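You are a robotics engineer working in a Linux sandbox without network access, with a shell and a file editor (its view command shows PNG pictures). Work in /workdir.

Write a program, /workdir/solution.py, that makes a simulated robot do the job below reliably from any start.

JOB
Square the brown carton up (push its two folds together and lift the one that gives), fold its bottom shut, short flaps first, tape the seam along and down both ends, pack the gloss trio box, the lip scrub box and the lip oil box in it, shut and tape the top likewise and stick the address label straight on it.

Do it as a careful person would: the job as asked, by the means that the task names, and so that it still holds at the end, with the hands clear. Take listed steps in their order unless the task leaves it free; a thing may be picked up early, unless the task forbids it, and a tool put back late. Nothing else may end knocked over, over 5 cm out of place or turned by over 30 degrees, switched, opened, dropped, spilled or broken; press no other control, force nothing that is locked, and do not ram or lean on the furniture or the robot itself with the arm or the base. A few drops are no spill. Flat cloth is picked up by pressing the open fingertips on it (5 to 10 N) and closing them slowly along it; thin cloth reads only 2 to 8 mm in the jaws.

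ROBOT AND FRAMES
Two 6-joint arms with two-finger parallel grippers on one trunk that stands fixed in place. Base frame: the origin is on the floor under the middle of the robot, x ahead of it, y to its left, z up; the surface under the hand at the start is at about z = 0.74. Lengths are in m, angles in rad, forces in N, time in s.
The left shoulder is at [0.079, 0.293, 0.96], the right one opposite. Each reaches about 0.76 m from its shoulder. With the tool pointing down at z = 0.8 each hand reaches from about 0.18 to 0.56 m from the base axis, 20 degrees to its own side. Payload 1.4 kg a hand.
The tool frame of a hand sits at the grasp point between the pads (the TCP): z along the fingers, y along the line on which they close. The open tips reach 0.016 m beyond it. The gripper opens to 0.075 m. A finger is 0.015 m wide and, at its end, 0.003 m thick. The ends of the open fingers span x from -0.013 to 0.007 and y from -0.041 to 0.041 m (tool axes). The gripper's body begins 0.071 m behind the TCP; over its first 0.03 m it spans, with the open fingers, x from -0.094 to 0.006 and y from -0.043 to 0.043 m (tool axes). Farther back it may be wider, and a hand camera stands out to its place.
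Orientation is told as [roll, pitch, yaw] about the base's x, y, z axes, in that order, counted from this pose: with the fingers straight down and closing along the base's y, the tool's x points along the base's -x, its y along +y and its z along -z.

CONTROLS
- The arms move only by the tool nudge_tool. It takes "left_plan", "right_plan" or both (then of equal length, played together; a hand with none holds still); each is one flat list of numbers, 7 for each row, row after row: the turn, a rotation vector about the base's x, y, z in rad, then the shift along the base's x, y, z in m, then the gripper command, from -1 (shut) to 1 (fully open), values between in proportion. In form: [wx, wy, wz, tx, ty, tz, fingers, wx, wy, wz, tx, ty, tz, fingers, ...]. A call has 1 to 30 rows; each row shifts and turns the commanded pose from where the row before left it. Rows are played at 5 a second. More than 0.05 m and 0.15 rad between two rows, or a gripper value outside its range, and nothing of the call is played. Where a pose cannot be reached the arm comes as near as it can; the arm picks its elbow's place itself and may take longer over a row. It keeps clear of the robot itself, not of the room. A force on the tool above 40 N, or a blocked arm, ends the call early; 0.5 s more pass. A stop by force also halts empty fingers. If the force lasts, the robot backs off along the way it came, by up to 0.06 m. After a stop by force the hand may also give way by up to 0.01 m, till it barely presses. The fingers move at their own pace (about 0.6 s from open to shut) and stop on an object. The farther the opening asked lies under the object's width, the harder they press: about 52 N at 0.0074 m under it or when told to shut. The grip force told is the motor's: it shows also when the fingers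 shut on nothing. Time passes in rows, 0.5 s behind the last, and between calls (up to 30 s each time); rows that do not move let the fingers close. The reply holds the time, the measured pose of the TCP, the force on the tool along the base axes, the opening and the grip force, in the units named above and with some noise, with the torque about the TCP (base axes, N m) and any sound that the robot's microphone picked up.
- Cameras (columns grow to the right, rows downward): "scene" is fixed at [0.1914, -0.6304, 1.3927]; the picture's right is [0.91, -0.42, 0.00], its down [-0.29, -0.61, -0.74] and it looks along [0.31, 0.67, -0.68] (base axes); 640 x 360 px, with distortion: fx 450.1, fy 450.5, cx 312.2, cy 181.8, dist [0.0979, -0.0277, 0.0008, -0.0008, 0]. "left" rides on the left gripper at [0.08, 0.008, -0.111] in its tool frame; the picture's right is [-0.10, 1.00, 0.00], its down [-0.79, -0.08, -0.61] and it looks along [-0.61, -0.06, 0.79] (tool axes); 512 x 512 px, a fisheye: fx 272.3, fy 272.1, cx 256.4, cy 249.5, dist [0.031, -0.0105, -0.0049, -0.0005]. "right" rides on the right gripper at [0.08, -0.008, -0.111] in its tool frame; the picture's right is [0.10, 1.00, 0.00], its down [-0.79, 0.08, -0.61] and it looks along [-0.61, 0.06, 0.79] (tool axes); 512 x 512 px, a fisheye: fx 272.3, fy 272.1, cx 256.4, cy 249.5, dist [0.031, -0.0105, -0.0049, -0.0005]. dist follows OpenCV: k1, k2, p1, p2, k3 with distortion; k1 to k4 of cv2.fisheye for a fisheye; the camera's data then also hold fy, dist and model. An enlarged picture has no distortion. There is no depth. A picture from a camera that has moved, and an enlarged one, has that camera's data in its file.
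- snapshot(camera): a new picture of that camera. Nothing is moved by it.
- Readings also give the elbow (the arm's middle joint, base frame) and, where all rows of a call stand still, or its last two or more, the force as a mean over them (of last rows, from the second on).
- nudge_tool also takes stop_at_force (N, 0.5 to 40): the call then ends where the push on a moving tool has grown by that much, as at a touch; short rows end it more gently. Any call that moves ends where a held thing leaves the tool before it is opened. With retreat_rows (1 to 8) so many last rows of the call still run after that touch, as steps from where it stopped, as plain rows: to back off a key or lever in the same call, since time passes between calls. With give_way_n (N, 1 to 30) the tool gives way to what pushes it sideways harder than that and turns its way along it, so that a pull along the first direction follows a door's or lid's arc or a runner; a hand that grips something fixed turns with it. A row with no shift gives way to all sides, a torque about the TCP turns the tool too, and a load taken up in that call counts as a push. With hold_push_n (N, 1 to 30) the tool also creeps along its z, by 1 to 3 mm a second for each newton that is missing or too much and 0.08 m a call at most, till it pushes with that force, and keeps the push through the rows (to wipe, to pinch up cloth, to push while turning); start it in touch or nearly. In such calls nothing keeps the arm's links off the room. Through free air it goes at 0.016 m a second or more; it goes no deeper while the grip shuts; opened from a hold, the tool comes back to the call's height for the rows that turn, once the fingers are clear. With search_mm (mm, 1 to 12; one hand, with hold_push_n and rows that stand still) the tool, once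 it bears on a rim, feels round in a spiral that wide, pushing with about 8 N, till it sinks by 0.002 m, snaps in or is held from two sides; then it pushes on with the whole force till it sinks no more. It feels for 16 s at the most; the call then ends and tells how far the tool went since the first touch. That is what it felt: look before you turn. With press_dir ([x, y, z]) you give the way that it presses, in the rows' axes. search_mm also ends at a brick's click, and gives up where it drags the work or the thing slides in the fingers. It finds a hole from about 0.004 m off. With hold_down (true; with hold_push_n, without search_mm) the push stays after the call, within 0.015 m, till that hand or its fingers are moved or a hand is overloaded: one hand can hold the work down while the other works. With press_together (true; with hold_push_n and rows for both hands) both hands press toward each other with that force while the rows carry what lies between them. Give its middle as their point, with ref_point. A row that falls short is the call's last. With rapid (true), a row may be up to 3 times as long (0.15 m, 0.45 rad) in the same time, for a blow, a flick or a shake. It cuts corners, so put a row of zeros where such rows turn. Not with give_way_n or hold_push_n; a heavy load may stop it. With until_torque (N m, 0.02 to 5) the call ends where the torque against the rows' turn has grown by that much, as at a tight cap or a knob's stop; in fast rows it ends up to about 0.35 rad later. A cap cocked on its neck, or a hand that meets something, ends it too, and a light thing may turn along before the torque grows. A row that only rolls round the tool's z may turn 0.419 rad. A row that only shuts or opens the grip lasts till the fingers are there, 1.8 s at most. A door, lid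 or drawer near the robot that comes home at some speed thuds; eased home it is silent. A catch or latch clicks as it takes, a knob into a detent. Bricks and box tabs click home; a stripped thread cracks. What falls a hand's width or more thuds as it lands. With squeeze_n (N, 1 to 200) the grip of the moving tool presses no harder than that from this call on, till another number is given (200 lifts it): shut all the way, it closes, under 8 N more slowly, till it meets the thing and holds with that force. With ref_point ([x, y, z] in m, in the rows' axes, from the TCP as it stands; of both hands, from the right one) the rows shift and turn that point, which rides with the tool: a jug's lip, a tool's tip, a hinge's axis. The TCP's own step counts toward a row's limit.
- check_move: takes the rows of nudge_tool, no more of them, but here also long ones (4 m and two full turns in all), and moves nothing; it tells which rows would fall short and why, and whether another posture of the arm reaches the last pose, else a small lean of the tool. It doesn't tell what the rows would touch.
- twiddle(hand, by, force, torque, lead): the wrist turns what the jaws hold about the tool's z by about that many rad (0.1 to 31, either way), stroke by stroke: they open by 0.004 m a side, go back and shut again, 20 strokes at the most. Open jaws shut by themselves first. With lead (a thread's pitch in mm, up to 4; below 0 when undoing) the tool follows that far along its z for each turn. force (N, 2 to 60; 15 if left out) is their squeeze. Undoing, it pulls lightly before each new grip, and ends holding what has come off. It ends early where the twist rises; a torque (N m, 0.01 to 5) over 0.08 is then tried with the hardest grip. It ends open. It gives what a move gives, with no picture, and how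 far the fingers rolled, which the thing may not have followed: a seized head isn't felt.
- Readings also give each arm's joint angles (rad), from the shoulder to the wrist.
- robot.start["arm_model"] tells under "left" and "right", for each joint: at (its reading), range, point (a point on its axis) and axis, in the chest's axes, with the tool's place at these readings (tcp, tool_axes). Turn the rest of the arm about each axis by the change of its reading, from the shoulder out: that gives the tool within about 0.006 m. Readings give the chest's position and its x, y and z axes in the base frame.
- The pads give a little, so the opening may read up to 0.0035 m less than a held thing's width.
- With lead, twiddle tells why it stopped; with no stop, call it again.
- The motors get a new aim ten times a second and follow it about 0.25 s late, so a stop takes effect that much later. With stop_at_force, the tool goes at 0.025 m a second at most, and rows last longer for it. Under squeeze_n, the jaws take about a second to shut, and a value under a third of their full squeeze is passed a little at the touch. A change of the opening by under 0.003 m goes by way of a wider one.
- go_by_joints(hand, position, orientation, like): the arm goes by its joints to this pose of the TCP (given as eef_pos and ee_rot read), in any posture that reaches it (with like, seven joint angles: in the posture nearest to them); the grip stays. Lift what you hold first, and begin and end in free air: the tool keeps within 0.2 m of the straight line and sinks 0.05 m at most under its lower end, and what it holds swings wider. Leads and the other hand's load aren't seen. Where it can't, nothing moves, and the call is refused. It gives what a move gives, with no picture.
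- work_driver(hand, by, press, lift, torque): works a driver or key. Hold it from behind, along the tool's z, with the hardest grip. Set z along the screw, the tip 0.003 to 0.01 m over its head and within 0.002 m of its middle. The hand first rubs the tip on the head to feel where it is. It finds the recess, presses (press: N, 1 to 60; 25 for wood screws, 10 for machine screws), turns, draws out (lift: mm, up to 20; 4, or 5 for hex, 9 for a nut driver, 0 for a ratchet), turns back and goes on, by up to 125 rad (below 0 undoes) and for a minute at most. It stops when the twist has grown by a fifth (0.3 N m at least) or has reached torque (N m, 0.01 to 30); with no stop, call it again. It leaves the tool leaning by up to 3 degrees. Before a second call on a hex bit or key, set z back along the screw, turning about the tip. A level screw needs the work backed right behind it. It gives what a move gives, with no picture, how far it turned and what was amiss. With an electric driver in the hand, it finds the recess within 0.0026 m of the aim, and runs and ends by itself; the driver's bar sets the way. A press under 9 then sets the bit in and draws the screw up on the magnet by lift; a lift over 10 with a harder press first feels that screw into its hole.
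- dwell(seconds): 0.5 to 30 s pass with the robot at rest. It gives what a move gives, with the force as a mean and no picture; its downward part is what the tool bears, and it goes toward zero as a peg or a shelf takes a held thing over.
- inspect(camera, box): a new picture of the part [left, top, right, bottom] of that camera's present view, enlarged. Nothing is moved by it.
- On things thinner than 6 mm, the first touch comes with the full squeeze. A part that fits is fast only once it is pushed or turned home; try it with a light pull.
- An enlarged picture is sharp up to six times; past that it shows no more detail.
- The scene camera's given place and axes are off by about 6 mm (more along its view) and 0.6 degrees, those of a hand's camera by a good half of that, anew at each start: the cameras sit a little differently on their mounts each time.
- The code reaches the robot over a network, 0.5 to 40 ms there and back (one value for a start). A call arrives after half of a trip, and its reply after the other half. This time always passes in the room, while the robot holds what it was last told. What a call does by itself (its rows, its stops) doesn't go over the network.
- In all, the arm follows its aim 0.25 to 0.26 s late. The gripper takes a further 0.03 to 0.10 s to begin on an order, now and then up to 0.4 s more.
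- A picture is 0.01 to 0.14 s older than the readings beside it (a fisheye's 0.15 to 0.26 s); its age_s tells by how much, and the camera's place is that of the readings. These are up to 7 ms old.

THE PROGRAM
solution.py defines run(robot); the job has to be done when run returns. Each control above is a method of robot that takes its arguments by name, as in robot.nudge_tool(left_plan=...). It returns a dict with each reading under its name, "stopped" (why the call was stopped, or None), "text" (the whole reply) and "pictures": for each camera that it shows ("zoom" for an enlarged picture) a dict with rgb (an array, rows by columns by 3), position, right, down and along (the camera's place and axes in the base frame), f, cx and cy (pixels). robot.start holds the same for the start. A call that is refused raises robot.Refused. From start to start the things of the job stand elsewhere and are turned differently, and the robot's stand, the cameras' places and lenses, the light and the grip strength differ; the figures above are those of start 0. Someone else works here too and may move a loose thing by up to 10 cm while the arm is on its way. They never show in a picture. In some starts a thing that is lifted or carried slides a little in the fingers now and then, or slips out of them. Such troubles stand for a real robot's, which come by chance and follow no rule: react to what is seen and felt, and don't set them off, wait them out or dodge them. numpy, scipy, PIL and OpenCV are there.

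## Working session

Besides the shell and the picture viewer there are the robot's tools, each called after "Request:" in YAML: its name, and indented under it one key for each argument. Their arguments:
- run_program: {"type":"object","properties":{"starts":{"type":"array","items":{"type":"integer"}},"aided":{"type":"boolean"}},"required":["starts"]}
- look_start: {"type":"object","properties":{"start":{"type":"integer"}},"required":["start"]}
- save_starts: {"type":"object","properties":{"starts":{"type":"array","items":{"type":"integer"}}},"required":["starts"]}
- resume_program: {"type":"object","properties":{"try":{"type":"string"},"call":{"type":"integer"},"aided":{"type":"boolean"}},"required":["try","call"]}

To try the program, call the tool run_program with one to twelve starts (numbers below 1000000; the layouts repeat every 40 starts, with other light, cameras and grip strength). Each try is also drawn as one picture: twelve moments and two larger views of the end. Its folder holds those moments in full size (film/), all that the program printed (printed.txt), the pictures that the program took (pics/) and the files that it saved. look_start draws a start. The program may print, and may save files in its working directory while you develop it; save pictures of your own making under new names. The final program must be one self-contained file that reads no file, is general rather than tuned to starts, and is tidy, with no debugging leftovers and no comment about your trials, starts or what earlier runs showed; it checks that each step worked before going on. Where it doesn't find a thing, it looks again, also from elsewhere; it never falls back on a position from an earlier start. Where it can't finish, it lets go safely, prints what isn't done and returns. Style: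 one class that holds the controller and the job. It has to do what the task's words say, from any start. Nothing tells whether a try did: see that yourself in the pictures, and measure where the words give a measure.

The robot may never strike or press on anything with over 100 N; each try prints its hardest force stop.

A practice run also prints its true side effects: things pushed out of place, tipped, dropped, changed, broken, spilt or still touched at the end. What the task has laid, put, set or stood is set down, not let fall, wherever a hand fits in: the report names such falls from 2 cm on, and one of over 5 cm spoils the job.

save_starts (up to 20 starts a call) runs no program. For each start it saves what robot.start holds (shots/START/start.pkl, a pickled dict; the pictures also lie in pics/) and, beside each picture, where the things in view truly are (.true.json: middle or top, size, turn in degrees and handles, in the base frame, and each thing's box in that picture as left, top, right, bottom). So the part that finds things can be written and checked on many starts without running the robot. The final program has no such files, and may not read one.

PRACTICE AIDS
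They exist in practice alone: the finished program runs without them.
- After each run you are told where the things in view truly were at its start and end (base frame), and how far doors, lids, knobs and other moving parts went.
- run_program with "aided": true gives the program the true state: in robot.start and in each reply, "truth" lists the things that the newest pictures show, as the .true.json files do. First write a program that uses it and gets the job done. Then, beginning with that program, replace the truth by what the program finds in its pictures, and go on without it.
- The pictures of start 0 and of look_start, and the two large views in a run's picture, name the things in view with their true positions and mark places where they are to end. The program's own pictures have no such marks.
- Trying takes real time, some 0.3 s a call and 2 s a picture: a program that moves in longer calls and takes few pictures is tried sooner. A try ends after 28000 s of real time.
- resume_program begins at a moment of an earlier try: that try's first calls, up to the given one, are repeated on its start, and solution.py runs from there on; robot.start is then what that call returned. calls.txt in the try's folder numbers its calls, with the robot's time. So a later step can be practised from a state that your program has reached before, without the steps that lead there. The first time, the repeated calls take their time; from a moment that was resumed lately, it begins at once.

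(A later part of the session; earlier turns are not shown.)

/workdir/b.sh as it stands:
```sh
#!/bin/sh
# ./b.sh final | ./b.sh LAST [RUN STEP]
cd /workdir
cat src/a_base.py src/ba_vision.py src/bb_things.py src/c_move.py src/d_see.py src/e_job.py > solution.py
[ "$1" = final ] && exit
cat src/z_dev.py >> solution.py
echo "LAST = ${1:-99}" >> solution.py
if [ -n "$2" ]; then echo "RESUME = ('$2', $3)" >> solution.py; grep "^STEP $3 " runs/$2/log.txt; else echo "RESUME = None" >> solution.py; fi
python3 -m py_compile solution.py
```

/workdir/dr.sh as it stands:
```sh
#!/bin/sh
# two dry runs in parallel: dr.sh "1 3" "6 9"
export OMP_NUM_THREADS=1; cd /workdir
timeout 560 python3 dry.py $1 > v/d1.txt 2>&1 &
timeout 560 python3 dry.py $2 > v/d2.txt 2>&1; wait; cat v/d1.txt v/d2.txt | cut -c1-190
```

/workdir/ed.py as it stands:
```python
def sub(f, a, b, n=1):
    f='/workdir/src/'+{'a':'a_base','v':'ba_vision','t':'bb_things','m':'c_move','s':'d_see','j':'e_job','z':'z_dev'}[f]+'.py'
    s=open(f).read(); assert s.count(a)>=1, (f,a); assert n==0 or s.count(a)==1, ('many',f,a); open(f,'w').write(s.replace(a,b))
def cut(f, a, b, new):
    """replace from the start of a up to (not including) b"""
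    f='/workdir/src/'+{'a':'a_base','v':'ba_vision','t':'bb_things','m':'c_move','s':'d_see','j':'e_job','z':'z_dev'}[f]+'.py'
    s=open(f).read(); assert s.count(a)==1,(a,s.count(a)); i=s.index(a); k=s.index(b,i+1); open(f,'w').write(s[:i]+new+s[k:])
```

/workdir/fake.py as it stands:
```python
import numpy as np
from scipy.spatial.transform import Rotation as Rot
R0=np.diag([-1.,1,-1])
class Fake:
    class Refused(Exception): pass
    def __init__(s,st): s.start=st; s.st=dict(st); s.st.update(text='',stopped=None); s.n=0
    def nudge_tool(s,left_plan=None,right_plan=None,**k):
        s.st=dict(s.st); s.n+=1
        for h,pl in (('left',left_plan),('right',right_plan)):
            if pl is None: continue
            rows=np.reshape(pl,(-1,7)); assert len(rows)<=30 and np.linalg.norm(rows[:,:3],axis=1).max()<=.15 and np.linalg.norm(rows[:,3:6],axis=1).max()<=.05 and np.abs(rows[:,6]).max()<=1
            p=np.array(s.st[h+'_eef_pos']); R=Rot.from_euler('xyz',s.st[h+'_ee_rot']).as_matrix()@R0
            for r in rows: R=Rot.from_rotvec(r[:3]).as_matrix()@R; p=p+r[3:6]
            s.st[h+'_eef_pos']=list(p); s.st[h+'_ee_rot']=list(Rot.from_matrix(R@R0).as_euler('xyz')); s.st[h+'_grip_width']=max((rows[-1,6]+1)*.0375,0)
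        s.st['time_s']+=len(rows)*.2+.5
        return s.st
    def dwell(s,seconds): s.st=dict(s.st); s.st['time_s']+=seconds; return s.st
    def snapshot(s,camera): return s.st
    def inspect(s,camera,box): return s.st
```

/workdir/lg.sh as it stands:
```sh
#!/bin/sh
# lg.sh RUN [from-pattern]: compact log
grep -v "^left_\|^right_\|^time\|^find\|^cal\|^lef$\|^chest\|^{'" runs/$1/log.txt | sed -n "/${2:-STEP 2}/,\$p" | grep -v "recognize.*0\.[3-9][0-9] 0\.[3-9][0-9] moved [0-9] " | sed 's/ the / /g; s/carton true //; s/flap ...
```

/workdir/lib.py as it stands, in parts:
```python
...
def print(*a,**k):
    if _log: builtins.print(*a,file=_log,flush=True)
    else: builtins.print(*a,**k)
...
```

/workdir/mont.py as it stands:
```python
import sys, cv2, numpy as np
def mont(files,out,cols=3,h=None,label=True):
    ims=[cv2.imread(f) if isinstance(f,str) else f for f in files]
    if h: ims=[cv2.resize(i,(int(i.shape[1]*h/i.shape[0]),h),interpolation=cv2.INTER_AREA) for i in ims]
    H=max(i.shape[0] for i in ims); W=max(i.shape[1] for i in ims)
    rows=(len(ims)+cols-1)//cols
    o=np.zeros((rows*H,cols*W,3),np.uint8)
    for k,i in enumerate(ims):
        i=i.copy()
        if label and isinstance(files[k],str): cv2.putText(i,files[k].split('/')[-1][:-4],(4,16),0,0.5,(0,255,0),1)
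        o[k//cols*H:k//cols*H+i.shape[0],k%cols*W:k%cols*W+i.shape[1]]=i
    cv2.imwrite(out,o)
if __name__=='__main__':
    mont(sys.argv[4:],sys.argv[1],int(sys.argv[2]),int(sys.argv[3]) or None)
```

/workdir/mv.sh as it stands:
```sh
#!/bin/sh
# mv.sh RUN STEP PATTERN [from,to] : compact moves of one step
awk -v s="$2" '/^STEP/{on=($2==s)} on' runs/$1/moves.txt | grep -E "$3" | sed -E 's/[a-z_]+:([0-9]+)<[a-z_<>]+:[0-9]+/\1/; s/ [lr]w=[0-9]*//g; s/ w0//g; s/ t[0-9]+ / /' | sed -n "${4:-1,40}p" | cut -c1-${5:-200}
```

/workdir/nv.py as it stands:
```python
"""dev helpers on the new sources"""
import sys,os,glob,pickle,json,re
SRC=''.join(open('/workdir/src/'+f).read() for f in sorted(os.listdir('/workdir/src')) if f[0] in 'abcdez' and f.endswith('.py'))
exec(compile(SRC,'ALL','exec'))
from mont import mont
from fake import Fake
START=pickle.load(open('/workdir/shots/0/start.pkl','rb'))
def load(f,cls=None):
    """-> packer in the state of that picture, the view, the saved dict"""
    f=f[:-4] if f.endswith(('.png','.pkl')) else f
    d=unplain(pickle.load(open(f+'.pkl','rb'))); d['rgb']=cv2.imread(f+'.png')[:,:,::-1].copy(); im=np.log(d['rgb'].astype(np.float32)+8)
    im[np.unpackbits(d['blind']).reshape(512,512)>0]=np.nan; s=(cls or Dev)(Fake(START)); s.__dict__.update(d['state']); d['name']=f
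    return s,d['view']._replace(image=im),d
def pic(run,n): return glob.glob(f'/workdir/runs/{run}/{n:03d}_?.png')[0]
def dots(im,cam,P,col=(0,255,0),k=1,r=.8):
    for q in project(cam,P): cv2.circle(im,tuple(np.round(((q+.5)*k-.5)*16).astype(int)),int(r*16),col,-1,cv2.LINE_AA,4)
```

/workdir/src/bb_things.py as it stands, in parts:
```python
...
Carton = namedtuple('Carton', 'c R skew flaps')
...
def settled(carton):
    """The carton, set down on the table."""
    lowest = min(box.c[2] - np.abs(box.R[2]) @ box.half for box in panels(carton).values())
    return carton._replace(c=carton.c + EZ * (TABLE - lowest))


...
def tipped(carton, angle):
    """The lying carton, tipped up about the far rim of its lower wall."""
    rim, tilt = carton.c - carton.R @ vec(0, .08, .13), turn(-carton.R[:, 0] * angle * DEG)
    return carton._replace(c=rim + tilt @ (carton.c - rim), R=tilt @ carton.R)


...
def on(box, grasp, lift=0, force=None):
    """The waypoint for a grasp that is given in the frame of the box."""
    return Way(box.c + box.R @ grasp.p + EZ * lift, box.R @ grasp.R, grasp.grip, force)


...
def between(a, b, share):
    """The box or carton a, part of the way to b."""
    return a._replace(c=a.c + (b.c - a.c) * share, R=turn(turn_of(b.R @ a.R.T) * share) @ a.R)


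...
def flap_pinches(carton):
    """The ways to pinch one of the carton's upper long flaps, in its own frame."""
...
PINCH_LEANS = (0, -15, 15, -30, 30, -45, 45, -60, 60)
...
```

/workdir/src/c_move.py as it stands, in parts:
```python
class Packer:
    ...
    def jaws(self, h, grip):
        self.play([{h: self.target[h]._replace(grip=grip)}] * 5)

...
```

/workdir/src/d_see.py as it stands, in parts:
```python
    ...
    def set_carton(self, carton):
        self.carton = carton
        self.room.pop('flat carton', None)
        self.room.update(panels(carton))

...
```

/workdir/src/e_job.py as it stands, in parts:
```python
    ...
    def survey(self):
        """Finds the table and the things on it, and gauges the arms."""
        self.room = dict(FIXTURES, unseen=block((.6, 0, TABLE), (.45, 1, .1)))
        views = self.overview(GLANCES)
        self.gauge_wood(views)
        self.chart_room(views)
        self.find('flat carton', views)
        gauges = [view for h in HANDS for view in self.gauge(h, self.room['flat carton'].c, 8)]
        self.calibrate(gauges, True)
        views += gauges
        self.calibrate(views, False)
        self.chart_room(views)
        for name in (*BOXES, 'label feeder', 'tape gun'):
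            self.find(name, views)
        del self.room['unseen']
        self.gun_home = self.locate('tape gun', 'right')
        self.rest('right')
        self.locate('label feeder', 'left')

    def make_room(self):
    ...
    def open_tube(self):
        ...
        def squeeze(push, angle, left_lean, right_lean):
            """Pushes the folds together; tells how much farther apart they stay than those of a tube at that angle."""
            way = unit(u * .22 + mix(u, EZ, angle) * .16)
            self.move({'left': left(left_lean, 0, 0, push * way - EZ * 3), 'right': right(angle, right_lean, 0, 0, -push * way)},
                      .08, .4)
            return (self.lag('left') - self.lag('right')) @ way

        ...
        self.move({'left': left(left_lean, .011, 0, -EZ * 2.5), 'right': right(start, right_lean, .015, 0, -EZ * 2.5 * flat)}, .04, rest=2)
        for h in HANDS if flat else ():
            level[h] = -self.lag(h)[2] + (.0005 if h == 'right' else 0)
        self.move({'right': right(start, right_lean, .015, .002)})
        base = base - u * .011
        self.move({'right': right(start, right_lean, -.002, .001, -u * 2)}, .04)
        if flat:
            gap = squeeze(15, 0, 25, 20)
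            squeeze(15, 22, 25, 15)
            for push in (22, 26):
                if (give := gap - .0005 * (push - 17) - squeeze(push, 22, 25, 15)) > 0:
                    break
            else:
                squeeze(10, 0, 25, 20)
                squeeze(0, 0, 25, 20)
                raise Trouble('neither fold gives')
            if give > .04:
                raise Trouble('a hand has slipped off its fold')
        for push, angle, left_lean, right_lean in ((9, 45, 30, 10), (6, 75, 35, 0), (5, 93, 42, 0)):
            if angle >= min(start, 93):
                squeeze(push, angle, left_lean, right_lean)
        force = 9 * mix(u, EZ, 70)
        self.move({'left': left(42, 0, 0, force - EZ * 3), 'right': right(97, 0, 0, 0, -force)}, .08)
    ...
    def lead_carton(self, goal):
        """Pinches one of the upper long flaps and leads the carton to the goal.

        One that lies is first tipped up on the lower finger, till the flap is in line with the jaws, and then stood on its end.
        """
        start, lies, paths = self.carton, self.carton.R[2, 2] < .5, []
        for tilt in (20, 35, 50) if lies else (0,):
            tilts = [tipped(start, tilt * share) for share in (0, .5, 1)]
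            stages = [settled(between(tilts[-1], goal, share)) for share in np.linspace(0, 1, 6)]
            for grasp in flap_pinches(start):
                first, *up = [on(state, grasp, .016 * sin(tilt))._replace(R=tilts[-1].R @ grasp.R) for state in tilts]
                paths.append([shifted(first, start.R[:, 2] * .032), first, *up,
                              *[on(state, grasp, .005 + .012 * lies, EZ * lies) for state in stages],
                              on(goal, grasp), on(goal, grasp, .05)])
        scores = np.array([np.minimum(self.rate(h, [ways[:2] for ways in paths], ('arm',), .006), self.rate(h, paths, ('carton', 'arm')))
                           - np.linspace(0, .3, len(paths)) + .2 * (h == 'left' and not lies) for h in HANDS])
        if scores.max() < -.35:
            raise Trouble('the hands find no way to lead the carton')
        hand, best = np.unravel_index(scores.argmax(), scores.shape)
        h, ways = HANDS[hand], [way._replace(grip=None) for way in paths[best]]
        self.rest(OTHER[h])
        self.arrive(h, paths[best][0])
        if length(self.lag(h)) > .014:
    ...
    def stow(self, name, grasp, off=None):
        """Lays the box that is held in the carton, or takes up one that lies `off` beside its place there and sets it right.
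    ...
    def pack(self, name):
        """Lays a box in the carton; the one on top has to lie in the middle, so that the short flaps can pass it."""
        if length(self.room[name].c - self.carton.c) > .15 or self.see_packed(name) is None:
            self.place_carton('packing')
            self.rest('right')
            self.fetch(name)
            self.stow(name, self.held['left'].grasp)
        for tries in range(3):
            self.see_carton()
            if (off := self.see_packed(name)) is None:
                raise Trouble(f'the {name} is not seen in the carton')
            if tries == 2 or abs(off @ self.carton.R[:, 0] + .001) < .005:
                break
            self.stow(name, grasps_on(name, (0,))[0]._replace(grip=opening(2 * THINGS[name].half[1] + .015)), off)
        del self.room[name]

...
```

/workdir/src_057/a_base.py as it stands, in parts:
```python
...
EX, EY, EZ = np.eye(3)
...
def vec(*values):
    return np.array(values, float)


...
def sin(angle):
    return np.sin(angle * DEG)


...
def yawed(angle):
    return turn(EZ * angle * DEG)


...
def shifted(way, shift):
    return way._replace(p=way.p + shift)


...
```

```bash
cd /workdir; for s in 295 335 300 332 339 283 321 293; do echo == $s; grep sweep runs/060_start$s/log.txt | awk '{printf "%s%s%s%s:%s/%.1f ", $2,$3,$4,$5,$6,178-$7}' | sed 's/(22,/(/g' | cut -c1-1300; echo; ./lg.sh 060_start$s "STEP 2" 150 | grep -E "^S[34]|open_tube|lead_carton|TROUBLE|stopped|SHORT|work:" | sed -E 's/\| guess off ([^|]*)\|.*(open_tube|lead_carton|work).*/\1 \2/' | cut -c1-130; done
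```

```text
== 295
14(8,15):-5.4/0.0 14(15,26):3.5/22.0 

  #38 317,-104,823 u-6,-100,0 skew 6 0,0,0,0/0,0,0,0 -6,17,0 0,0,3  open_tube
S3 156 t327
  #40 391,-81,871 u0,-100,0 skew 10 0,0,1,0/0,0,0,1 -1,1,-1 0,0,0  lead_carton
S4 170 t374
== 335
14(40,25,15):-19.6/0.0 14(10,25,15):-0.5/0.0 14(25,26):109.8/0.0 14(25,15):117.4/0.0 14(15,26):138.3/0.0 14(8,15):150.3/0.0 14(17,15):139.5/0.0 14(25,5):127.0/0.0 14(35,15):110.7/0.0 17(40,25,15):153.5/0.0 17(10,25,15):155.3/0.0 17(25,26):152.1/0.0 17(25,15):156.8/0.0 17(15,26):167.9/0.0 17(8,15):181.2/0.0 17(17,15):168.4/0.0 17(25,5):153.5/0.0 17(35,15):133.2/0.0 20(40,25,15):178.2/0.0 20(10,25,15):179.3/0.0 20(25,26):176.9/0.0 20(25,15):182.1/0.0 20(15,26):193.7/0.0 20(8,15):210.4/0.0 20(17,15):195.9/0.0 20(25,5):180.3/0.0 20(35,15):155.9/0.0 23(40,25,15):202.8/0.0 23(10,25,15):203.4/0.0 23(25,26):199.0/0.0 23(25,15):205.6/0.0 23(15,26):219.5/0.0 23(8,15):239.2/0.0 23(17,15):221.0/0.0 23(25,5):203.9/0.0 23(35,15):177.1/0.0 26(40,25,15):227.0/0.0 26(10,25,15):227.2/0.0 26(25,26):222.5/0.0 26(25,15):230.0/0.0 26(15,26):245.1/0.0 26(8,15):265.6/0.0 26(17,15):246.1/0.0 26(25,5):227.4/0.0 26(35,15):198.5/0.0 

TROUBLE T neither fold gives ['square:1521', 'open_tube:1578']
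  #37 324,-212,746 u1,-100,0 skew 88 0,0,0,0/0,0,0,0 -20,33,0 0,0,-1  work
stopped 224 open_tube:1569<square:1521<logged:2320 stopped in row 7 (right hand): force on tool passed its limit 
STOP squeeze:1549<open_tube:1569 450.0 stopped in row 7 (right hand): force on tool passed its limit at 40 N (the readings are fro
TROUBLE T a move was stopped (stopped in row 7 (right hand): force on tool passed its limit at 40 N (the readings are from after s
  #43 311,-143,761 u-2,-100,0 skew 78 0,-1,-1,1/0,0,0,1 -7,-40,-14 0,0,0  work
  #45 309,-82,823 u-9,-100,0 skew 8 0,-1,-1,1/0,1,-1,1 1,28,1 0,0,4  open_tube
  #47 315,-17,821 u-28,-96,0 skew -14 2,0,-1,1/0,1,-1,1 -2,-42,2 0,0,11  open_tube
S3 272 t576
  #51 351,-26,824 u-51,-86,0 skew 3 2,0,-1,1/0,1,-1,1 39,-54,46 24,88,24  lead_carton
  #53 394,-83,871 u1,-100,0 skew 5 1,0,-1,1/0,1,0,1 -4,3,-1 0,0,0  lead_carton
S4 307 t696
== 300
14(35,15):-3.9/0.0 14(10,25,15):-0.4/0.0 14(40,25,15):9.7/44.0 

  #39 401,-104,823 u-5,-100,0 skew 6 0,0,0,0/0,0,0,0 -4,17,0 0,0,4  open_tube
S3 170 t340
  #41 391,-14,871 u0,-100,0 skew 6 0,0,1,0/0,0,0,1 -1,4,-1 0,0,0  lead_carton
S4 184 t387
== 332
14(8,15):-5.8/0.0 14(10,25,15):-0.9/0.0 14(40,25,15):9.1/45.3 

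stopped 144 open_tube:1569<square:1521<logged:2320 stopped in row 9 (left hand): arm was blocked (hand on something o
  #37 342,-137,823 u-4,-100,0 skew 8 0,0,0,1/0,1,0,1 -8,23,1 0,0,3  open_tube
S3 159 t328
SHORT 166 place_carton:1635<stand_up:1641<logged:2320 left row 1 (row 1: arm can't take that pose from this posture; short by 0.0 
  #39 363,-113,871 u0,-100,0 skew 8 0,0,0,1/0,1,0,1 -3,3,-1 0,0,0  lead_carton
S4 174 t395
== 339
14(17,15):-4.7/0.0 14(15,26):2.9/21.5 

  #35 365,-65,823 u3,-100,0 skew 7 0,0,0,0/0,0,0,0 -4,23,1 0,0,-2  open_tube
S3 135 t274
SHORT 142 place_carton:1635<stand_up:1641<logged:2320 left row 1 (row 1: arm can't take that pose from this posture; short by 0.0 
  #37 372,-67,871 u0,-100,0 skew 10 0,0,0,0/0,0,0,1 -2,7,-1 0,0,0  lead_carton
S4 150 t314
== 283
14(35,15):-3.8/0.0 14(25,26):5.0/22.6 

  #39 307,-153,824 u-11,-99,0 skew -2 0,0,0,1/0,0,0,0 -11,4,0 0,0,7  open_tube
S3 170 t363
  #43 314,-171,824 u-6,-100,0 skew 0 0,0,0,1/0,0,0,0 66,41,46 2,90,3  lead_carton
  #47 358,-210,822 u-17,-98,0 skew 10 0,0,1,1/0,0,0,0 22,80,48 8,90,8  lead_carton
  #49 384,-146,871 u0,-100,0 skew 8 0,0,1,1/0,0,0,2 -4,16,-1 0,0,0  lead_carton
S4 224 t531
== 321
14(25,26):5.3/23.5 

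  #37 420,-77,824 u2,-100,0 skew 2 0,0,0,0/0,0,0,0 -6,14,0 0,0,1  open_tube
S3 155 t311
TROUBLE T carton is not seen clearly ['stand_up:1641', 'place_carton:1635', 'lead_carton:1627', 'see_carton:2285', 'see_carton:130
SHORT 218 lead_carton:1616<place_carton:1635<stand_up:1641 right row 14 (row 14: arm would meet other arm; short by 0.008 m and 0.
SHORT 219 lead_carton:1616<place_carton:1635<stand_up:1641 right row 1 (row 1: arm would meet other arm; short by 0.016 m and 0.14
SHORT 220 lead_carton:1616<place_carton:1635<stand_up:1641 right row 1 (row 1: arm would meet other arm; short by 0.014 m and 0.14
SHORT 221 lead_carton:1616<place_carton:1635<stand_up:1641 right row 1 (row 1: arm would meet other arm; short by 0.013 m and 0.14
SHORT 222 lead_carton:1616<place_carton:1635<stand_up:1641 right row 1 (row 1: arm would meet other arm; short by 0.014 m and 0.14
SHORT 223 lead_carton:1616<place_carton:1635<stand_up:1641 right row 1 (row 1: arm would meet other arm; short by 0.014 m and 0.14
SHORT 224 lead_carton:1616<place_carton:1635<stand_up:1641 right row 1 (row 1: arm would meet other arm; short by 0.014 m and 0.14
SHORT 225 arrive:987<lead_carton:1616<place_carton:1635 right row 1 (row 1: arm would meet other arm; short by 0.012 m and 0.14 ra
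SHORT 226 arrive:987<lead_carton:1616<place_carton:1635 right row 1 (row 1: arm would meet other arm; short by 0.01 m and 0.14 rad
SHORT 227 arrive:987<lead_carton:1616<place_carton:1635 right row 1 (row 1: arm would meet other arm; short by 0.011 m and 0.14 ra
SHORT 228 arrive:987<lead_carton:1616<place_carton:1635 right row 1 (row 1: arm would meet other arm; short by 0.011 m and 0.14 ra
SHORT 229 arrive:987<lead_carton:1616<place_carton:1635 right row 1 (row 1: arm would meet other arm; short by 0.012 m and 0.14 ra
SHORT 230 arrive:987<lead_carton:1616<place_carton:1635 right row 1 (row 1: arm would meet other arm; short by 0.012 m and 0.14 ra
SHORT 231 arrive:987<lead_carton:1616<place_carton:1635 right row 1 (row 1: arm would meet other arm; short by 0.01 m and 0.14 rad
SHORT 232 arrive:987<lead_carton:1616<place_carton:1635 right row 1 (row 1: arm would meet other arm; short by 0.01 m and 0.14 rad
TROUBLE T hand does not get to flap ['stand_up:1641', 'place_carton:1635', 'lead_carton:1618']
SHORT 233 work:2155<run:2331<<module>:74 left row 1 (row 1: arm would meet other arm; short by 0.008 m and 0.017 rad)
  #59 649,-228,823 u-82,-58,0 skew -9 -1,0,1,1/1,0,-1,0 -231,191,-2 0,0,-34  work
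TROUBLE T hands find no way to lead carton ['stand_up:1641', 'place_carton:1635', 'lead_carton:1612']
  #61 649,-228,823 u-82,-58,0 skew -9 -1,0,1,1/1,0,-1,1 -48,69,5 0,0,0  work
TROUBLE T hands find no way to lead carton ['stand_up:1641', 'place_carton:1635', 'lead_carton:1612']
  #63 649,-228,823 u-82,-58,0 skew -9 -1,0,1,1/1,0,-1,1 -44,67,3 0,0,0  work
== 293
14(15,26):1.7/20.9 

  #37 300,-66,823 u-4,-100,0 skew 8 0,0,0,0/0,1,0,0 -2,21,0 0,0,0  open_tube
S3 153 t326
  #39 397,-47,871 u1,-100,0 skew 10 0,0,1,0/0,0,0,1 -7,7,-1 0,0,-1  lead_carton
S4 167 t372
```

```bash
cd /workdir && ./mv.sh 060_start335 2 "^[0-9]+ t[0-9]+ (squeeze|open_tube)" 1,8 200; for s in 321 283 335 295; do ./mv.sh 060_start$s 3 "lead_carton|go:|arrive" 1,14 200; echo; done
```

```text
131 1557 l:290,40,751 lag6,-8,4 F0,2,7 off17/2 q-34,36,120,12,110,-36 r:285,-389,751 lag7,-4,1 F0,-1,6 off10/1 q-25,21,138,31,73,-113 bw=178
132 1560 r:284,-389,752 lag7,-4,2 F1,-1,-3 off5/1 q-25,21,138,31,73,-113 bw=178
133 1562 r:291,-364,752 lag1,-2,0 F3,-5,-3 off12/2 q-20,19,141,27,71,-107 bw=178
134 1549 l:289,36,752 lag7,-4,-1 F-1,18,11 off65/15 q-34,36,120,11,110,-36 r:290,-361,752 lag2,-7,-1 F-1,-12,1 off67/17 q-20,20,140,29,70,-108 bw=178
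135 1549 l:289,36,753 lag7,-4,-2 F-1,19,10 off71/16 q-34,36,120,11,111,-37 r:299,-354,813 lag-8,0,-2 F1,-16,-1 off64/15 q-14,5,138,39,75,-101 bw=178
136 1549 l:289,36,753 lag7,-4,-2 F0,16,9 off69/16 q-34,36,120,12,111,-37 r:306,-342,860 lag-14,15,-5 F0,-19,1 off73/18 q-9,-3,133,48,77,-95 bw=178
137 1549 l:289,36,752 lag7,-4,-1 F0,16,10 off63/14 q-34,36,120,11,111,-37 r:276,-359,777 lag17,-5,2 F-1,-12,3 off54/15 q-15,12,141,34,77,-102 bw=178
138 1549 l:304,-19,776 lag-9,54,-27 F-2,2,2 off6/1 q-37,36,119,0,118,-40 r:273,-304,822 lag20,-56,-14 F0,1,-2 off6/2 q-20,10,135,53,54,-110 bw=178
156 1021 r:297,-410,1011 lag-1,0,-1 F4,-1,2 off5/2 w75 q-26,-6,102,69,89,-1 bw=92
158 986 l:274,-80,918 lag0,-2,-2 F-2,5,1 off9/2 w53 q-63,6,144,-37,95,47 bw=92
159 1619 l:513,-78,1043 lag2,2,1 F-7,3,-2 off11/1 w53 q-34,27,83,7,121,59 bw=93
160 1620 l:514,-80,1046 lag2,3,-2 F-5,3,0 off14/1 w3 q-34,27,82,8,122,59 bw=95 ftf=4
161 1621 l:487,-19,1042 lag-17,9,-44 F-5,0,6 off63/14 w3 q-24,29,72,33,143,49 bbf=-11 bw=93 btf=-3 ftf=4
162 1623 l:486,-26,1039 lag-16,17,-59 F2,0,14 off80/16 w3 q-25,29,75,28,145,48 bbf=-9 bw=93 btf=-6 ftf=7
163 1624 l:476,-28,1032 lag-6,19,-52 F-2,1,11 off71/13 w38 q-25,29,76,30,146,47 bbf=4 bw=94 btf=-3
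164 1625 l:458,-15,1035 lag13,5,-4 F-8,3,-4 off12/2 w37 q-25,32,66,48,145,47 bw=95
217 1021 l:317,276,1009 lag2,1,2 F4,-1,2 off10/1 w75 q-5,-5,102,70,90,0 bw=103
224 986 r:440,90,958 lag-25,12,-40 F-5,-5,1 off11/2 w53 q59,42,66,34,133,-18 ltf=-4 bw=131 btf=4
226 775 r:440,90,957 lag-25,12,-40 F-2,-6,1 off40/12 w53 q59,42,66,34,133,-18 ltf=-4 bw=131 btf=4
228 775 r:440,90,957 lag-24,12,-40 F-4,-6,1 off40/12 w53 q59,42,66,34,133,-18 ltf=-4 bw=131 btf=4
230 775 r:440,90,957 lag-24,12,-40 F-3,-5,1 off40/12 w53 q59,42,66,34,133,-18 ltf=-4 bw=131 btf=4
232 775 r:440,90,957 lag-24,12,-40 F-4,-6,1 off40/12 w53 q59,42,66,34,133,-18 ltf=-4 bw=131 btf=4

171 1021 l:320,275,1014 lag-1,3,-4 F-1,0,-3 off10/1 w75 q-5,-4,99,70,89,-1 bw=88
172 986 r:171,-63,918 lag-1,1,-3 F1,0,2 off12/2 w53 q92,-33,160,3,125,-26 bw=88
173 1619 r:408,-90,1040 lag2,1,4 F-4,0,-3 off5/0 w53 q30,-14,122,16,72,-62 bw=98
174 1620 r:409,-90,1042 lag2,1,2 F-4,-2,-3 off3/0 w3 q30,-14,122,16,72,-62 bbf=-5 bw=101
175 1621 r:490,-39,1043 lag-33,-18,-45 F-4,0,2 off56/14 w3 q22,25,69,51,46,-63 bw=76 ftf=9
176 1623 r:477,-36,1039 lag-19,-20,-59 F3,2,8 off64/16 w3 q22,23,74,49,45,-61 bbf=3 bw=72 ftf=9
177 1624 r:456,-50,1020 lag3,-6,-39 F1,0,8 off34/8 w38 q22,23,75,55,47,-59 bbf=14 bw=77 ftf=9
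178 1625 r:442,-58,1031 lag18,3,1 F-9,-1,-5 off5/1 w38 q22,28,62,72,47,-59 bw=85 ftf=3
191 1021 l:320,278,1012 lag-1,-1,-2 F4,-1,2 off10/2 w75 q-5,-3,100,70,89,0 bw=90
192 986 r:175,-88,921 lag1,1,-3 F2,2,3 off4/1 w53 q86,-48,164,11,116,-30 bw=90
193 1619 r:416,-102,1042 lag1,0,4 F-4,0,-4 off4/1 w53 q25,-12,119,20,65,-66 bw=98
194 1620 r:417,-102,1045 lag0,0,1 F-3,0,-2 off1/1 q25,-12,118,21,65,-66 bw=100
195 1621 r:463,-54,1002 lag-1,-1,-3 F-8,-1,-3 off5/2 q22,30,66,64,48,-60 bw=100
196 1623 r:462,-54,979 lag0,-1,3 F8,1,2 off12/2 q22,29,72,58,47,-60 bw=100

273 1021 l:319,275,1011 lag-1,2,-1 F3,-1,3 off8/2 w75 q-5,-4,101,69,90,0 bw=78
274 986 r:186,65,914 lag2,0,2 F0,0,2 off8/1 w53 q90,5,133,-5,128,-21 bw=78
275 1619 r:422,4,1044 lag-1,0,0 F-5,-3,-3 off5/2 w53 q46,2,108,13,94,-49 bw=93
276 1620 r:423,4,1045 lag-1,-1,0 F-3,-3,-2 off5/2 q46,2,108,13,94,-49 bw=93
277 1621 r:473,-33,1003 lag-2,-3,-5 F-8,-2,-3 off7/1 q24,32,63,61,50,-58 bw=93
278 1623 r:470,-35,979 lag1,0,2 F7,3,2 off12/3 q24,32,69,57,50,-58 bw=93
279 1624 r:470,-35,980 lag1,-1,2 F6,2,0 off13/3 w38 q24,32,69,57,50,-58 bw=93
280 1625 r:470,-35,1032 lag1,0,0 F-8,-3,-5 off9/2 w38 q24,34,53,70,50,-58 bw=93
294 1021 r:295,-410,1011 lag0,0,-1 F-3,2,-4 off2/2 w75 q-25,-8,103,69,91,0 bw=93
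295 986 l:227,48,920 lag1,0,-1 F-1,0,4 off6/1 w53 q-32,-16,154,3,149,87 bw=93
296 1619 l:437,-75,1044 lag1,0,2 F-7,1,-3 off7/1 w53 q-31,30,72,40,150,89 bw=93
297 1620 l:438,-75,1044 lag0,0,2 F-6,1,0 off6/1 w3 q-31,30,72,40,150,89 bw=94
298 1621 l:476,-82,1001 lag-3,2,-2 F-1,1,1 off17/2 w3 q-31,43,56,40,139,39 bw=94
299 1623 l:477,-80,999 lag-4,0,-17 F6,-3,6 off8/1 w3 q-31,41,60,36,139,38 bw=95

157 1021 l:319,277,1011 lag0,0,-1 F3,0,2 off10/2 w75 q-4,-4,101,69,90,0 bw=96
158 986 r:175,-46,921 lag0,-1,-3 F1,1,3 off3/1 w53 q88,-32,159,0,118,-29 bw=96
159 1619 r:418,-66,1044 lag-1,0,1 F-4,-2,-2 off1/1 w53 q32,-9,116,18,72,-62 bw=98
160 1620 r:419,-65,1046 lag-2,-1,-1 F-5,-2,-3 off3/1 w2 q32,-9,116,18,72,-62 bbf=-5 bw=102 ftf=4
161 1621 r:480,-30,1006 lag-8,-6,-8 F-6,-1,-2 off13/4 w2 q24,33,61,62,49,-58 bw=100
162 1623 r:477,-33,1006 lag-5,-2,-24 F5,1,6 off17/3 w2 q23,31,65,59,48,-59 bw=100
163 1624 r:478,-34,1006 lag-6,-2,-25 F0,0,0 off17/3 w38 q23,31,65,59,48,-58 bw=100
164 1625 r:470,-37,1033 lag3,1,-1 F-9,-1,-5 off9/2 w38 q23,36,49,74,48,-59 bw=100
```

```bash
cd /workdir && cat > t56.py <<'E'
from nv import *
class P(Dev):
    def rest(s,h): raise StopIteration
    def rate(s,*a): r=super().rate(*a); s.rs.append(r); return r
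s=P(Fake(START)); s.mount={}
TL=eval(re.search(r'for tilt in (\(.*?\))',SRC)[1])
opts=list(product(TL,(0,-45,45,-75,75),PINCH_LEANS,(1,-1),(1,-1))); n=len(opts)//len(TL)
print(TL)
for yaw in (-90,):
  for x in (.30,.32,.34,.36,.38,.41,.44):
    row=[]
    for y in (0,-.06,-.11,-.17):
        start=settled(Carton(vec(x,y,0),yawed(yaw)@np.c_[EX,EZ,-EY],0,np.zeros((2,4)))); s.set_carton(start); s.rs=[]; t0=time.time()
        try: s.lead_carton(settled(start._replace(c=vec(.38,-.02+y/2,0),R=yawed(-90))))
        except (StopIteration,Trouble): pass
        sc=np.array([np.minimum(*s.rs[:2]),np.minimum(*s.rs[2:])]); o=''
        for j in range(len(TL)):
            part=sc[:,j*n:j*n+n]; k,i=np.unravel_index(part.argmax(),part.shape); o+=f"{'lr'[k]}{part[k,i]:4.1f}({opts[i][1]},{opts[i][2]}) "
        row.append(o.ljust(14*len(TL))+'|')
    print(f'x={x}',*row)
E
python3 t56.py; for s in 300 332 339 293; do ./mv.sh 060_start$s 3 "lead_carton|go:|arrive" 2,6 200; echo; done
```

```text
(20, 35, 50)
x=0.3 l-0.0(-45,45) l 0.5(0,45) r 0.9(0,-45)    | r-0.1(75,-30) l 0.5(0,45) l 0.9(-45,45)   | r-0.1(75,-30) l 0.5(-45,45) l 0.9(-75,45) | l-0.0(-75,45) l 0.5(-75,45) l 0.9(-75,45) |
x=0.32 l-0.0(-45,45) l 0.5(0,45) r 0.9(0,-45)    | l-0.1(-75,30) l 0.5(0,45) l 0.9(-45,45)   | r-0.1(0,-30) l 0.5(-45,45) l 0.9(-75,45)  | l-0.1(-75,45) l 0.5(-75,45) l 0.9(-75,45) |
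x=0.34 l-0.0(-45,45) l 0.5(0,45) r 0.9(0,-45)    | l-0.0(45,45) l 0.5(-75,45) l 1.0(0,60)    | r-0.0(75,-60) l 0.5(-75,45) l 1.0(0,60)   | l-0.1(-75,45) l 0.5(-75,45) l 1.0(0,60)   |
x=0.36 l-0.0(-45,45) l 0.5(0,45) r 0.9(0,-45)    | l-0.0(-75,30) l 0.5(-75,45) l 1.0(0,60)   | r-0.0(75,-60) l 0.5(-75,45) l 1.0(0,60)   | l-0.1(0,60) l 0.5(-75,45) l 1.0(0,60)     |
x=0.38 l-0.0(-45,45) l 0.8(0,45) r 0.9(0,-45)    | l 0.0(-75,30) l 0.8(-45,45) l 1.0(0,60)   | l 0.0(-45,60) l 0.9(-45,60) l 1.0(0,60)   | l 0.0(-75,60) l 0.9(-75,60) l 1.0(0,60)   |
x=0.41 l 0.6(0,45) r 0.9(0,-45) r 0.9(0,-45)     | l 0.7(-45,45) l 0.9(-45,45) l 1.0(0,60)   | l 0.7(-75,45) l 1.0(-45,60) l 1.0(0,60)   | l 0.7(-75,60) l 1.0(-45,60) l 1.0(0,60)   |
x=0.44 l 0.7(0,45) r 0.9(0,-45) l 1.0(0,60)      | l 0.8(-45,45) l 0.9(-45,45) l 1.0(0,60)   | l 0.9(-75,45) l 1.0(-45,60) l 1.0(0,60)   | l 1.0(-45,60) l 1.0(-45,60) l 1.0(0,60)   |
172 986 l:260,-91,915 lag-2,-2,0 F-1,5,1 off9/2 w53 q-65,7,143,-36,97,48 bw=96
173 1619 l:498,-109,1043 lag0,3,0 F-6,4,-3 off12/2 w53 q-38,28,81,7,122,60 bw=96
174 1620 l:498,-108,1040 lag1,3,4 F-6,3,1 off9/1 w3 q-38,28,81,7,122,60 bw=96
175 1621 l:472,-12,1004 lag-2,2,-5 F-3,1,0 off20/4 w2 q-25,30,75,37,141,47 bw=96
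176 1623 l:474,-12,994 lag-4,2,-12 F3,0,7 off29/3 w2 q-25,31,77,35,142,47 bw=96

161 986 l:200,-134,915 lag-2,2,1 F0,0,2 off12/2 w53 q-79,11,137,-35,84,41 bw=98
162 1619 l:440,-143,1044 lag0,3,0 F-6,4,-2 off11/1 w53 q-47,23,89,4,113,54 bw=98
163 1620 l:441,-141,1042 lag-1,1,2 F-4,4,0 off8/0 w2 q-47,23,88,4,113,55 bw=98
164 1621 l:446,-113,1004 lag-4,3,-6 F-7,4,-3 off9/2 w2 q-38,35,69,29,134,34 bw=98
165 1623 l:446,-114,998 lag-6,5,-16 F3,-1,8 off35/4 w2 q-38,34,73,23,134,33 bw=98

137 986 l:224,-68,919 lag1,-1,-1 F1,0,3 off11/1 w53 q-71,-1,148,-34,88,42 bw=97
138 1619 l:465,-62,1043 lag2,-1,3 F-6,3,-3 off7/1 w53 q-37,17,96,5,119,57 bw=97
139 1620 l:466,-63,1045 lag1,0,0 F-6,3,-3 off9/1 w3 q-37,17,95,5,120,57 bw=96
140 1621 l:457,-60,1005 lag-5,1,-6 F-8,3,-3 off9/3 w3 q-31,32,72,33,138,39 bw=97
141 1623 l:456,-65,999 lag-4,5,-18 F3,1,8 off35/5 w3 q-31,33,74,29,141,39 bw=100

155 986 l:161,-19,916 lag-2,1,0 F0,0,2 off7/2 w53 q-89,-14,151,-9,67,33 bw=98
156 1619 l:402,-30,1050 lag-1,3,-5 F-4,2,-2 off10/2 w53 q-44,2,107,15,104,59 bw=99
157 1620 l:403,-28,1045 lag-2,0,-1 F-3,2,0 off5/1 w2 q-44,2,107,16,104,59 bw=100
158 1621 l:485,3,1010 lag-15,2,-12 F-1,1,0 off20/5 w2 q-27,37,55,61,129,56 bbf=4 bw=99
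159 1623 l:475,4,1007 lag-5,1,-26 F6,-1,8 off21/4 w2 q-27,34,61,57,129,54 bbf=4 bw=100
```

```bash
cd /workdir && python3 - <<'E'
from ed import *
cut('j','''            squeeze(15, 22, 25, 15)
''','''            else:
                squeeze(10, 0, 25, 20)''','''            squeeze(15, 22, 22, 25)
            for push, left_lean, right_lean in ((15, 25, 17), (19, 15, 23), (24, 30, 19)):
                if (give := gap - .0005 * (push - 15) - squeeze(push, 40, left_lean, right_lean)) > -.007:
                    break
''')
cut('j','''        One that lies is first tipped up on the lower''','''        scores = np.array([np.minimum(self.rate(h, [ways[:2]''','''        One that lies is first tipped up on the lower finger, till the flap is in line with the jaws. It then sags in them,
        so it is brought down at a slant, to roll on to its end over the rim that lands first.
        """
        start, lies, paths = self.carton, self.carton.R[2, 2] < .5, []
        hover = goal._replace(c=goal.c - goal.R[:, 1] * .065 * lies)
        for tilt in (22, 34) if lies else (0,):
            tilts = [tipped(start, tilt * share) for share in (0, .5, 1)]
            stages = [(settled(between(tilts[-1], hover, share)), .005 + lies * min(.01 + .1 * share, .038))
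                      for share in np.linspace(0, 1, 6)]
            for grasp in flap_pinches(start):
                first, *up = [on(state, grasp, .016 * sin(tilt))._replace(R=tilts[-1].R @ grasp.R) for state in tilts]
                paths.append([shifted(first, start.R[:, 2] * .032), first, *up,
                              *[on(state, grasp, lift, EZ * lies) for state, lift in stages], on(goal, grasp), on(goal, grasp, .05)])
''')
E
python3 t56.py; ./b.sh 99; sed -n '/def lead_carton/,/def place_carton/p' src/e_job.py | tail -24
```

```text
(22, 34)
x=0.3 l-0.1(75,45) l 0.4(0,45)    | r-0.1(75,-30) l 0.4(0,45)   | r-0.1(45,-30) l 0.4(-45,45) | r-0.0(45,-30) l 0.4(-75,45) |
x=0.32 l-0.2(75,45) l 0.4(0,45)    | l-0.2(-75,60) l 0.4(0,45)   | r-0.2(-75,-30) l 0.4(-45,45) | l-0.1(0,60) l 0.4(-75,45)   |
x=0.34 r-0.2(0,-45) l 0.4(0,45)    | r-0.1(45,-30) l 0.4(-75,45) | r-0.0(75,-60) l 0.4(-75,45) | l-0.0(-75,45) l 0.4(-75,45) |
x=0.36 l-0.0(0,30) l 0.4(0,45)     | l-0.0(-75,30) l 0.4(-75,45) | r-0.1(0,-30) l 0.4(-75,45)  | l-0.0(-75,45) l 0.4(-75,45) |
x=0.38 l 0.0(-45,45) l 0.7(0,45)   | l 0.1(-45,60) l 0.8(-45,45) | l 0.1(-75,60) l 0.8(-45,60) | l 0.1(-75,60) l 0.8(-75,60) |
x=0.41 l 0.6(0,45) l 0.8(0,45)     | l 0.8(-45,45) l 0.9(-45,45) | l 0.9(-75,45) l 1.0(-45,60) | l 0.9(-45,60) l 1.0(-45,60) |
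x=0.44 r 0.7(0,-45) r 0.9(0,-45)   | l 0.9(-45,45) l 0.9(-45,45) | l 0.9(-75,45) l 1.0(-45,60) | l 1.0(-45,60) l 1.0(-45,60) |
                first, *up = [on(state, grasp, .016 * sin(tilt))._replace(R=tilts[-1].R @ grasp.R) for state in tilts]
                paths.append([shifted(first, start.R[:, 2] * .032), first, *up,
                              *[on(state, grasp, lift, EZ * lies) for state, lift in stages], on(goal, grasp), on(goal, grasp, .05)])
        scores = np.array([np.minimum(self.rate(h, [ways[:2] for ways in paths], ('arm',), .006), self.rate(h, paths, ('carton', 'arm')))
                           - np.linspace(0, .3, len(paths)) + .2 * (h == 'left' and not lies) for h in HANDS])
        if scores.max() < -.35:
            raise Trouble('the hands find no way to lead the carton')
        hand, best = np.unravel_index(scores.argmax(), scores.shape)
        h, ways = HANDS[hand], [way._replace(grip=None) for way in paths[best]]
        self.rest(OTHER[h])
        self.arrive(h, paths[best][0])
        if length(self.lag(h)) > .014:
            raise Trouble('the hand does not get to the flap')
        self.move({h: ways[1:4]}, .06)
        self.jaws(h, -1)
        self.move({h: ways[4:-2]}, .08, .4)
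        self.trim(h, [EZ])
        self.move({h: ways[-2]}, .04)
        self.jaws(h, 0)
        self.move({h: ways[-1]})
        self.set_carton(goal)
        self.see_carton([start] if lies else [start, between(start, goal, .5)], skew=2 if start.flaps.max() > 60 else 6)

    def place_carton(self, work):
```

```bash
cd /workdir && ./dr.sh "1 3" "21 15"
```

```text
== layout 1
   spots {'squar': '41,-14', 'short': '39,-1', 'long ': '42,-7', 'packi': '39,0'}
   slide flat carton 532,-250 -53 -> 410,-140 ['-16,0/25/0', '16,0/25/0'] {}
      choose stow:2009 -0.43 [l -0.43 m-9 j4@0 {'arm': -56}]
  TROUBLE pack the lip scrub box the left arm cannot reach its place ['<lambda>:2114', 'pack:2044', 'stow:2011', 'arrive:986', 'go:957']
   sim 674 calls 270
== layout 3
   spots {'squar': '29,-23', 'short': '37,-12', 'long ': '42,-15', 'packi': '32,-6'}
   slide flat carton 467,-258 -63 -> 290,-230 ['-16,0/25/0', '16,0/10/45'] {'tape gun': -9}
      ! arrive:986 right {'trunk': -34, 'carton wall 0': -14, 'carton upper short flap 0': -11, 'carton wall 2': -18, 'carton upper long flap 2': -16} j 3 3
      ! lead_carton:1615 right {'trunk': -24, 'mast': -11} j 3 0
      ! lead_carton:1621 right {} j 4 2
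      roll 0.36 13 (40, -1, 25) (40, -1, 65)
      ! roll:1684 left {'label feeder': -19} j 4 0
      roll -0.03 18 (54, 1, 25) (40, 1, 65)
      choose stow:2009 -0.17 [l -0.17 m-3 j6@1 {'arm': 4}]
  TROUBLE pack the lip scrub box the left arm cannot reach its place ['<lambda>:2114', 'pack:2044', 'stow:2011', 'arrive:986', 'go:957']
   sim 676 calls 260
== layout 21
   spots {'squar': '41,-14', 'short': '39,-1', 'long ': '42,-8', 'packi': '39,0'}
   slide flat carton 477,-221 -126 -> 410,-140 ['-16,0/38/45', '16,0/10/0'] {}
   slide gloss trio box 665,297 100 -> 576,287 ['0,-1/25/90'] {}
      choose stow:2009 -0.43 [l -0.43 m-9 j4@0 {'arm': -64}]
  TROUBLE pack the lip scrub box the left arm cannot reach its place ['<lambda>:2114', 'pack:2044', 'stow:2011', 'arrive:986', 'go:957']
   sim 724 calls 287
== layout 15
   spots {'squar': '33,-18', 'short': '39,-8', 'long ': '42,-10', 'packi': '34,-4'}
   slide flat carton 298,-175 -110 -> 330,-180 ['-16,0/10/0', '16,0/-12/-90'] {}
      ! roll:1684 left {'label feeder': -24} j 4 -1
      roll -0.04 18 (47, 1, 55) (40, -1, 65)
      choose stow:2009 -0.28 [l -0.28 m14 j4@0 {'arm': -4}]
  TROUBLE pack the lip scrub box the left arm cannot reach its place ['<lambda>:2114', 'pack:2044', 'stow:2011', 'arrive:986', 'go:957']
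   sim 688 calls 268
```

```bash
cd /workdir && python3 - <<'E'
from ed import *
sub('j','''                break
            self.stow(name, grasps_on''','''                break
            self.rest('right')
            self.stow(name, grasps_on''')
E
./dr.sh "1 3" "21 15"
```

```text
== layout 1
   spots {'squar': '41,-14', 'short': '39,-1', 'long ': '42,-7', 'packi': '39,0'}
   slide flat carton 532,-250 -53 -> 410,-140 ['-16,0/25/0', '16,0/25/0'] {}
   sim 1189 calls 481
== layout 3
   spots {'squar': '29,-23', 'short': '37,-12', 'long ': '42,-15', 'packi': '32,-6'}
   slide flat carton 467,-258 -63 -> 290,-230 ['-16,0/25/0', '16,0/10/45'] {'tape gun': -9}
      ! arrive:986 right {'trunk': -34, 'carton wall 0': -14, 'carton upper short flap 0': -11, 'carton wall 2': -18, 'carton upper long flap 2': -16} j 3 3
      ! lead_carton:1615 right {'trunk': -24, 'mast': -11} j 3 0
      ! lead_carton:1621 right {} j 4 2
      roll 0.36 13 (40, -1, 25) (40, -1, 65)
      ! roll:1684 left {'label feeder': -19} j 4 0
      roll -0.03 18 (54, 1, 25) (40, 1, 65)
      choose rake:1434 -0.1 [l -0.10 m-2 j3@1 {'trunk': -43, 'side wall': -57}]
   slide lip oil box 195,151 -105 -> 269,203 ['1,-1/38/0'] {}
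      ! meet:982 left {'trunk': -43, 'side wall': -57} j 3 4
      ! slide:1414 left {'trunk': -48, 'side wall': -49} j 3 -2
      ! slide:1416 left {'trunk': -38} j 3 -2
      ! slide:1419 left {'trunk': -46} j 3 3
      ! locate:1213 left {'trunk': -14} j 3 18
   sim 1165 calls 463
== layout 21
   spots {'squar': '41,-14', 'short': '39,-1', 'long ': '42,-8', 'packi': '39,0'}
   slide flat carton 477,-221 -126 -> 410,-140 ['-16,0/38/45', '16,0/10/0'] {}
   slide gloss trio box 665,297 100 -> 576,287 ['0,-1/25/90'] {}
   sim 1204 calls 485
== layout 15
   spots {'squar': '33,-18', 'short': '39,-8', 'long ': '42,-10', 'packi': '34,-4'}
   slide flat carton 298,-175 -110 -> 330,-180 ['-16,0/10/0', '16,0/-12/-90'] {}
      ! roll:1684 left {'label feeder': -24} j 4 -1
      roll -0.04 18 (47, 1, 55) (40, -1, 65)
   sim 1193 calls 476
```

```bash
cd /workdir && ./b.sh 99 && rm -rf src_061 && cp -r src src_061
```

```text
(no output)
```

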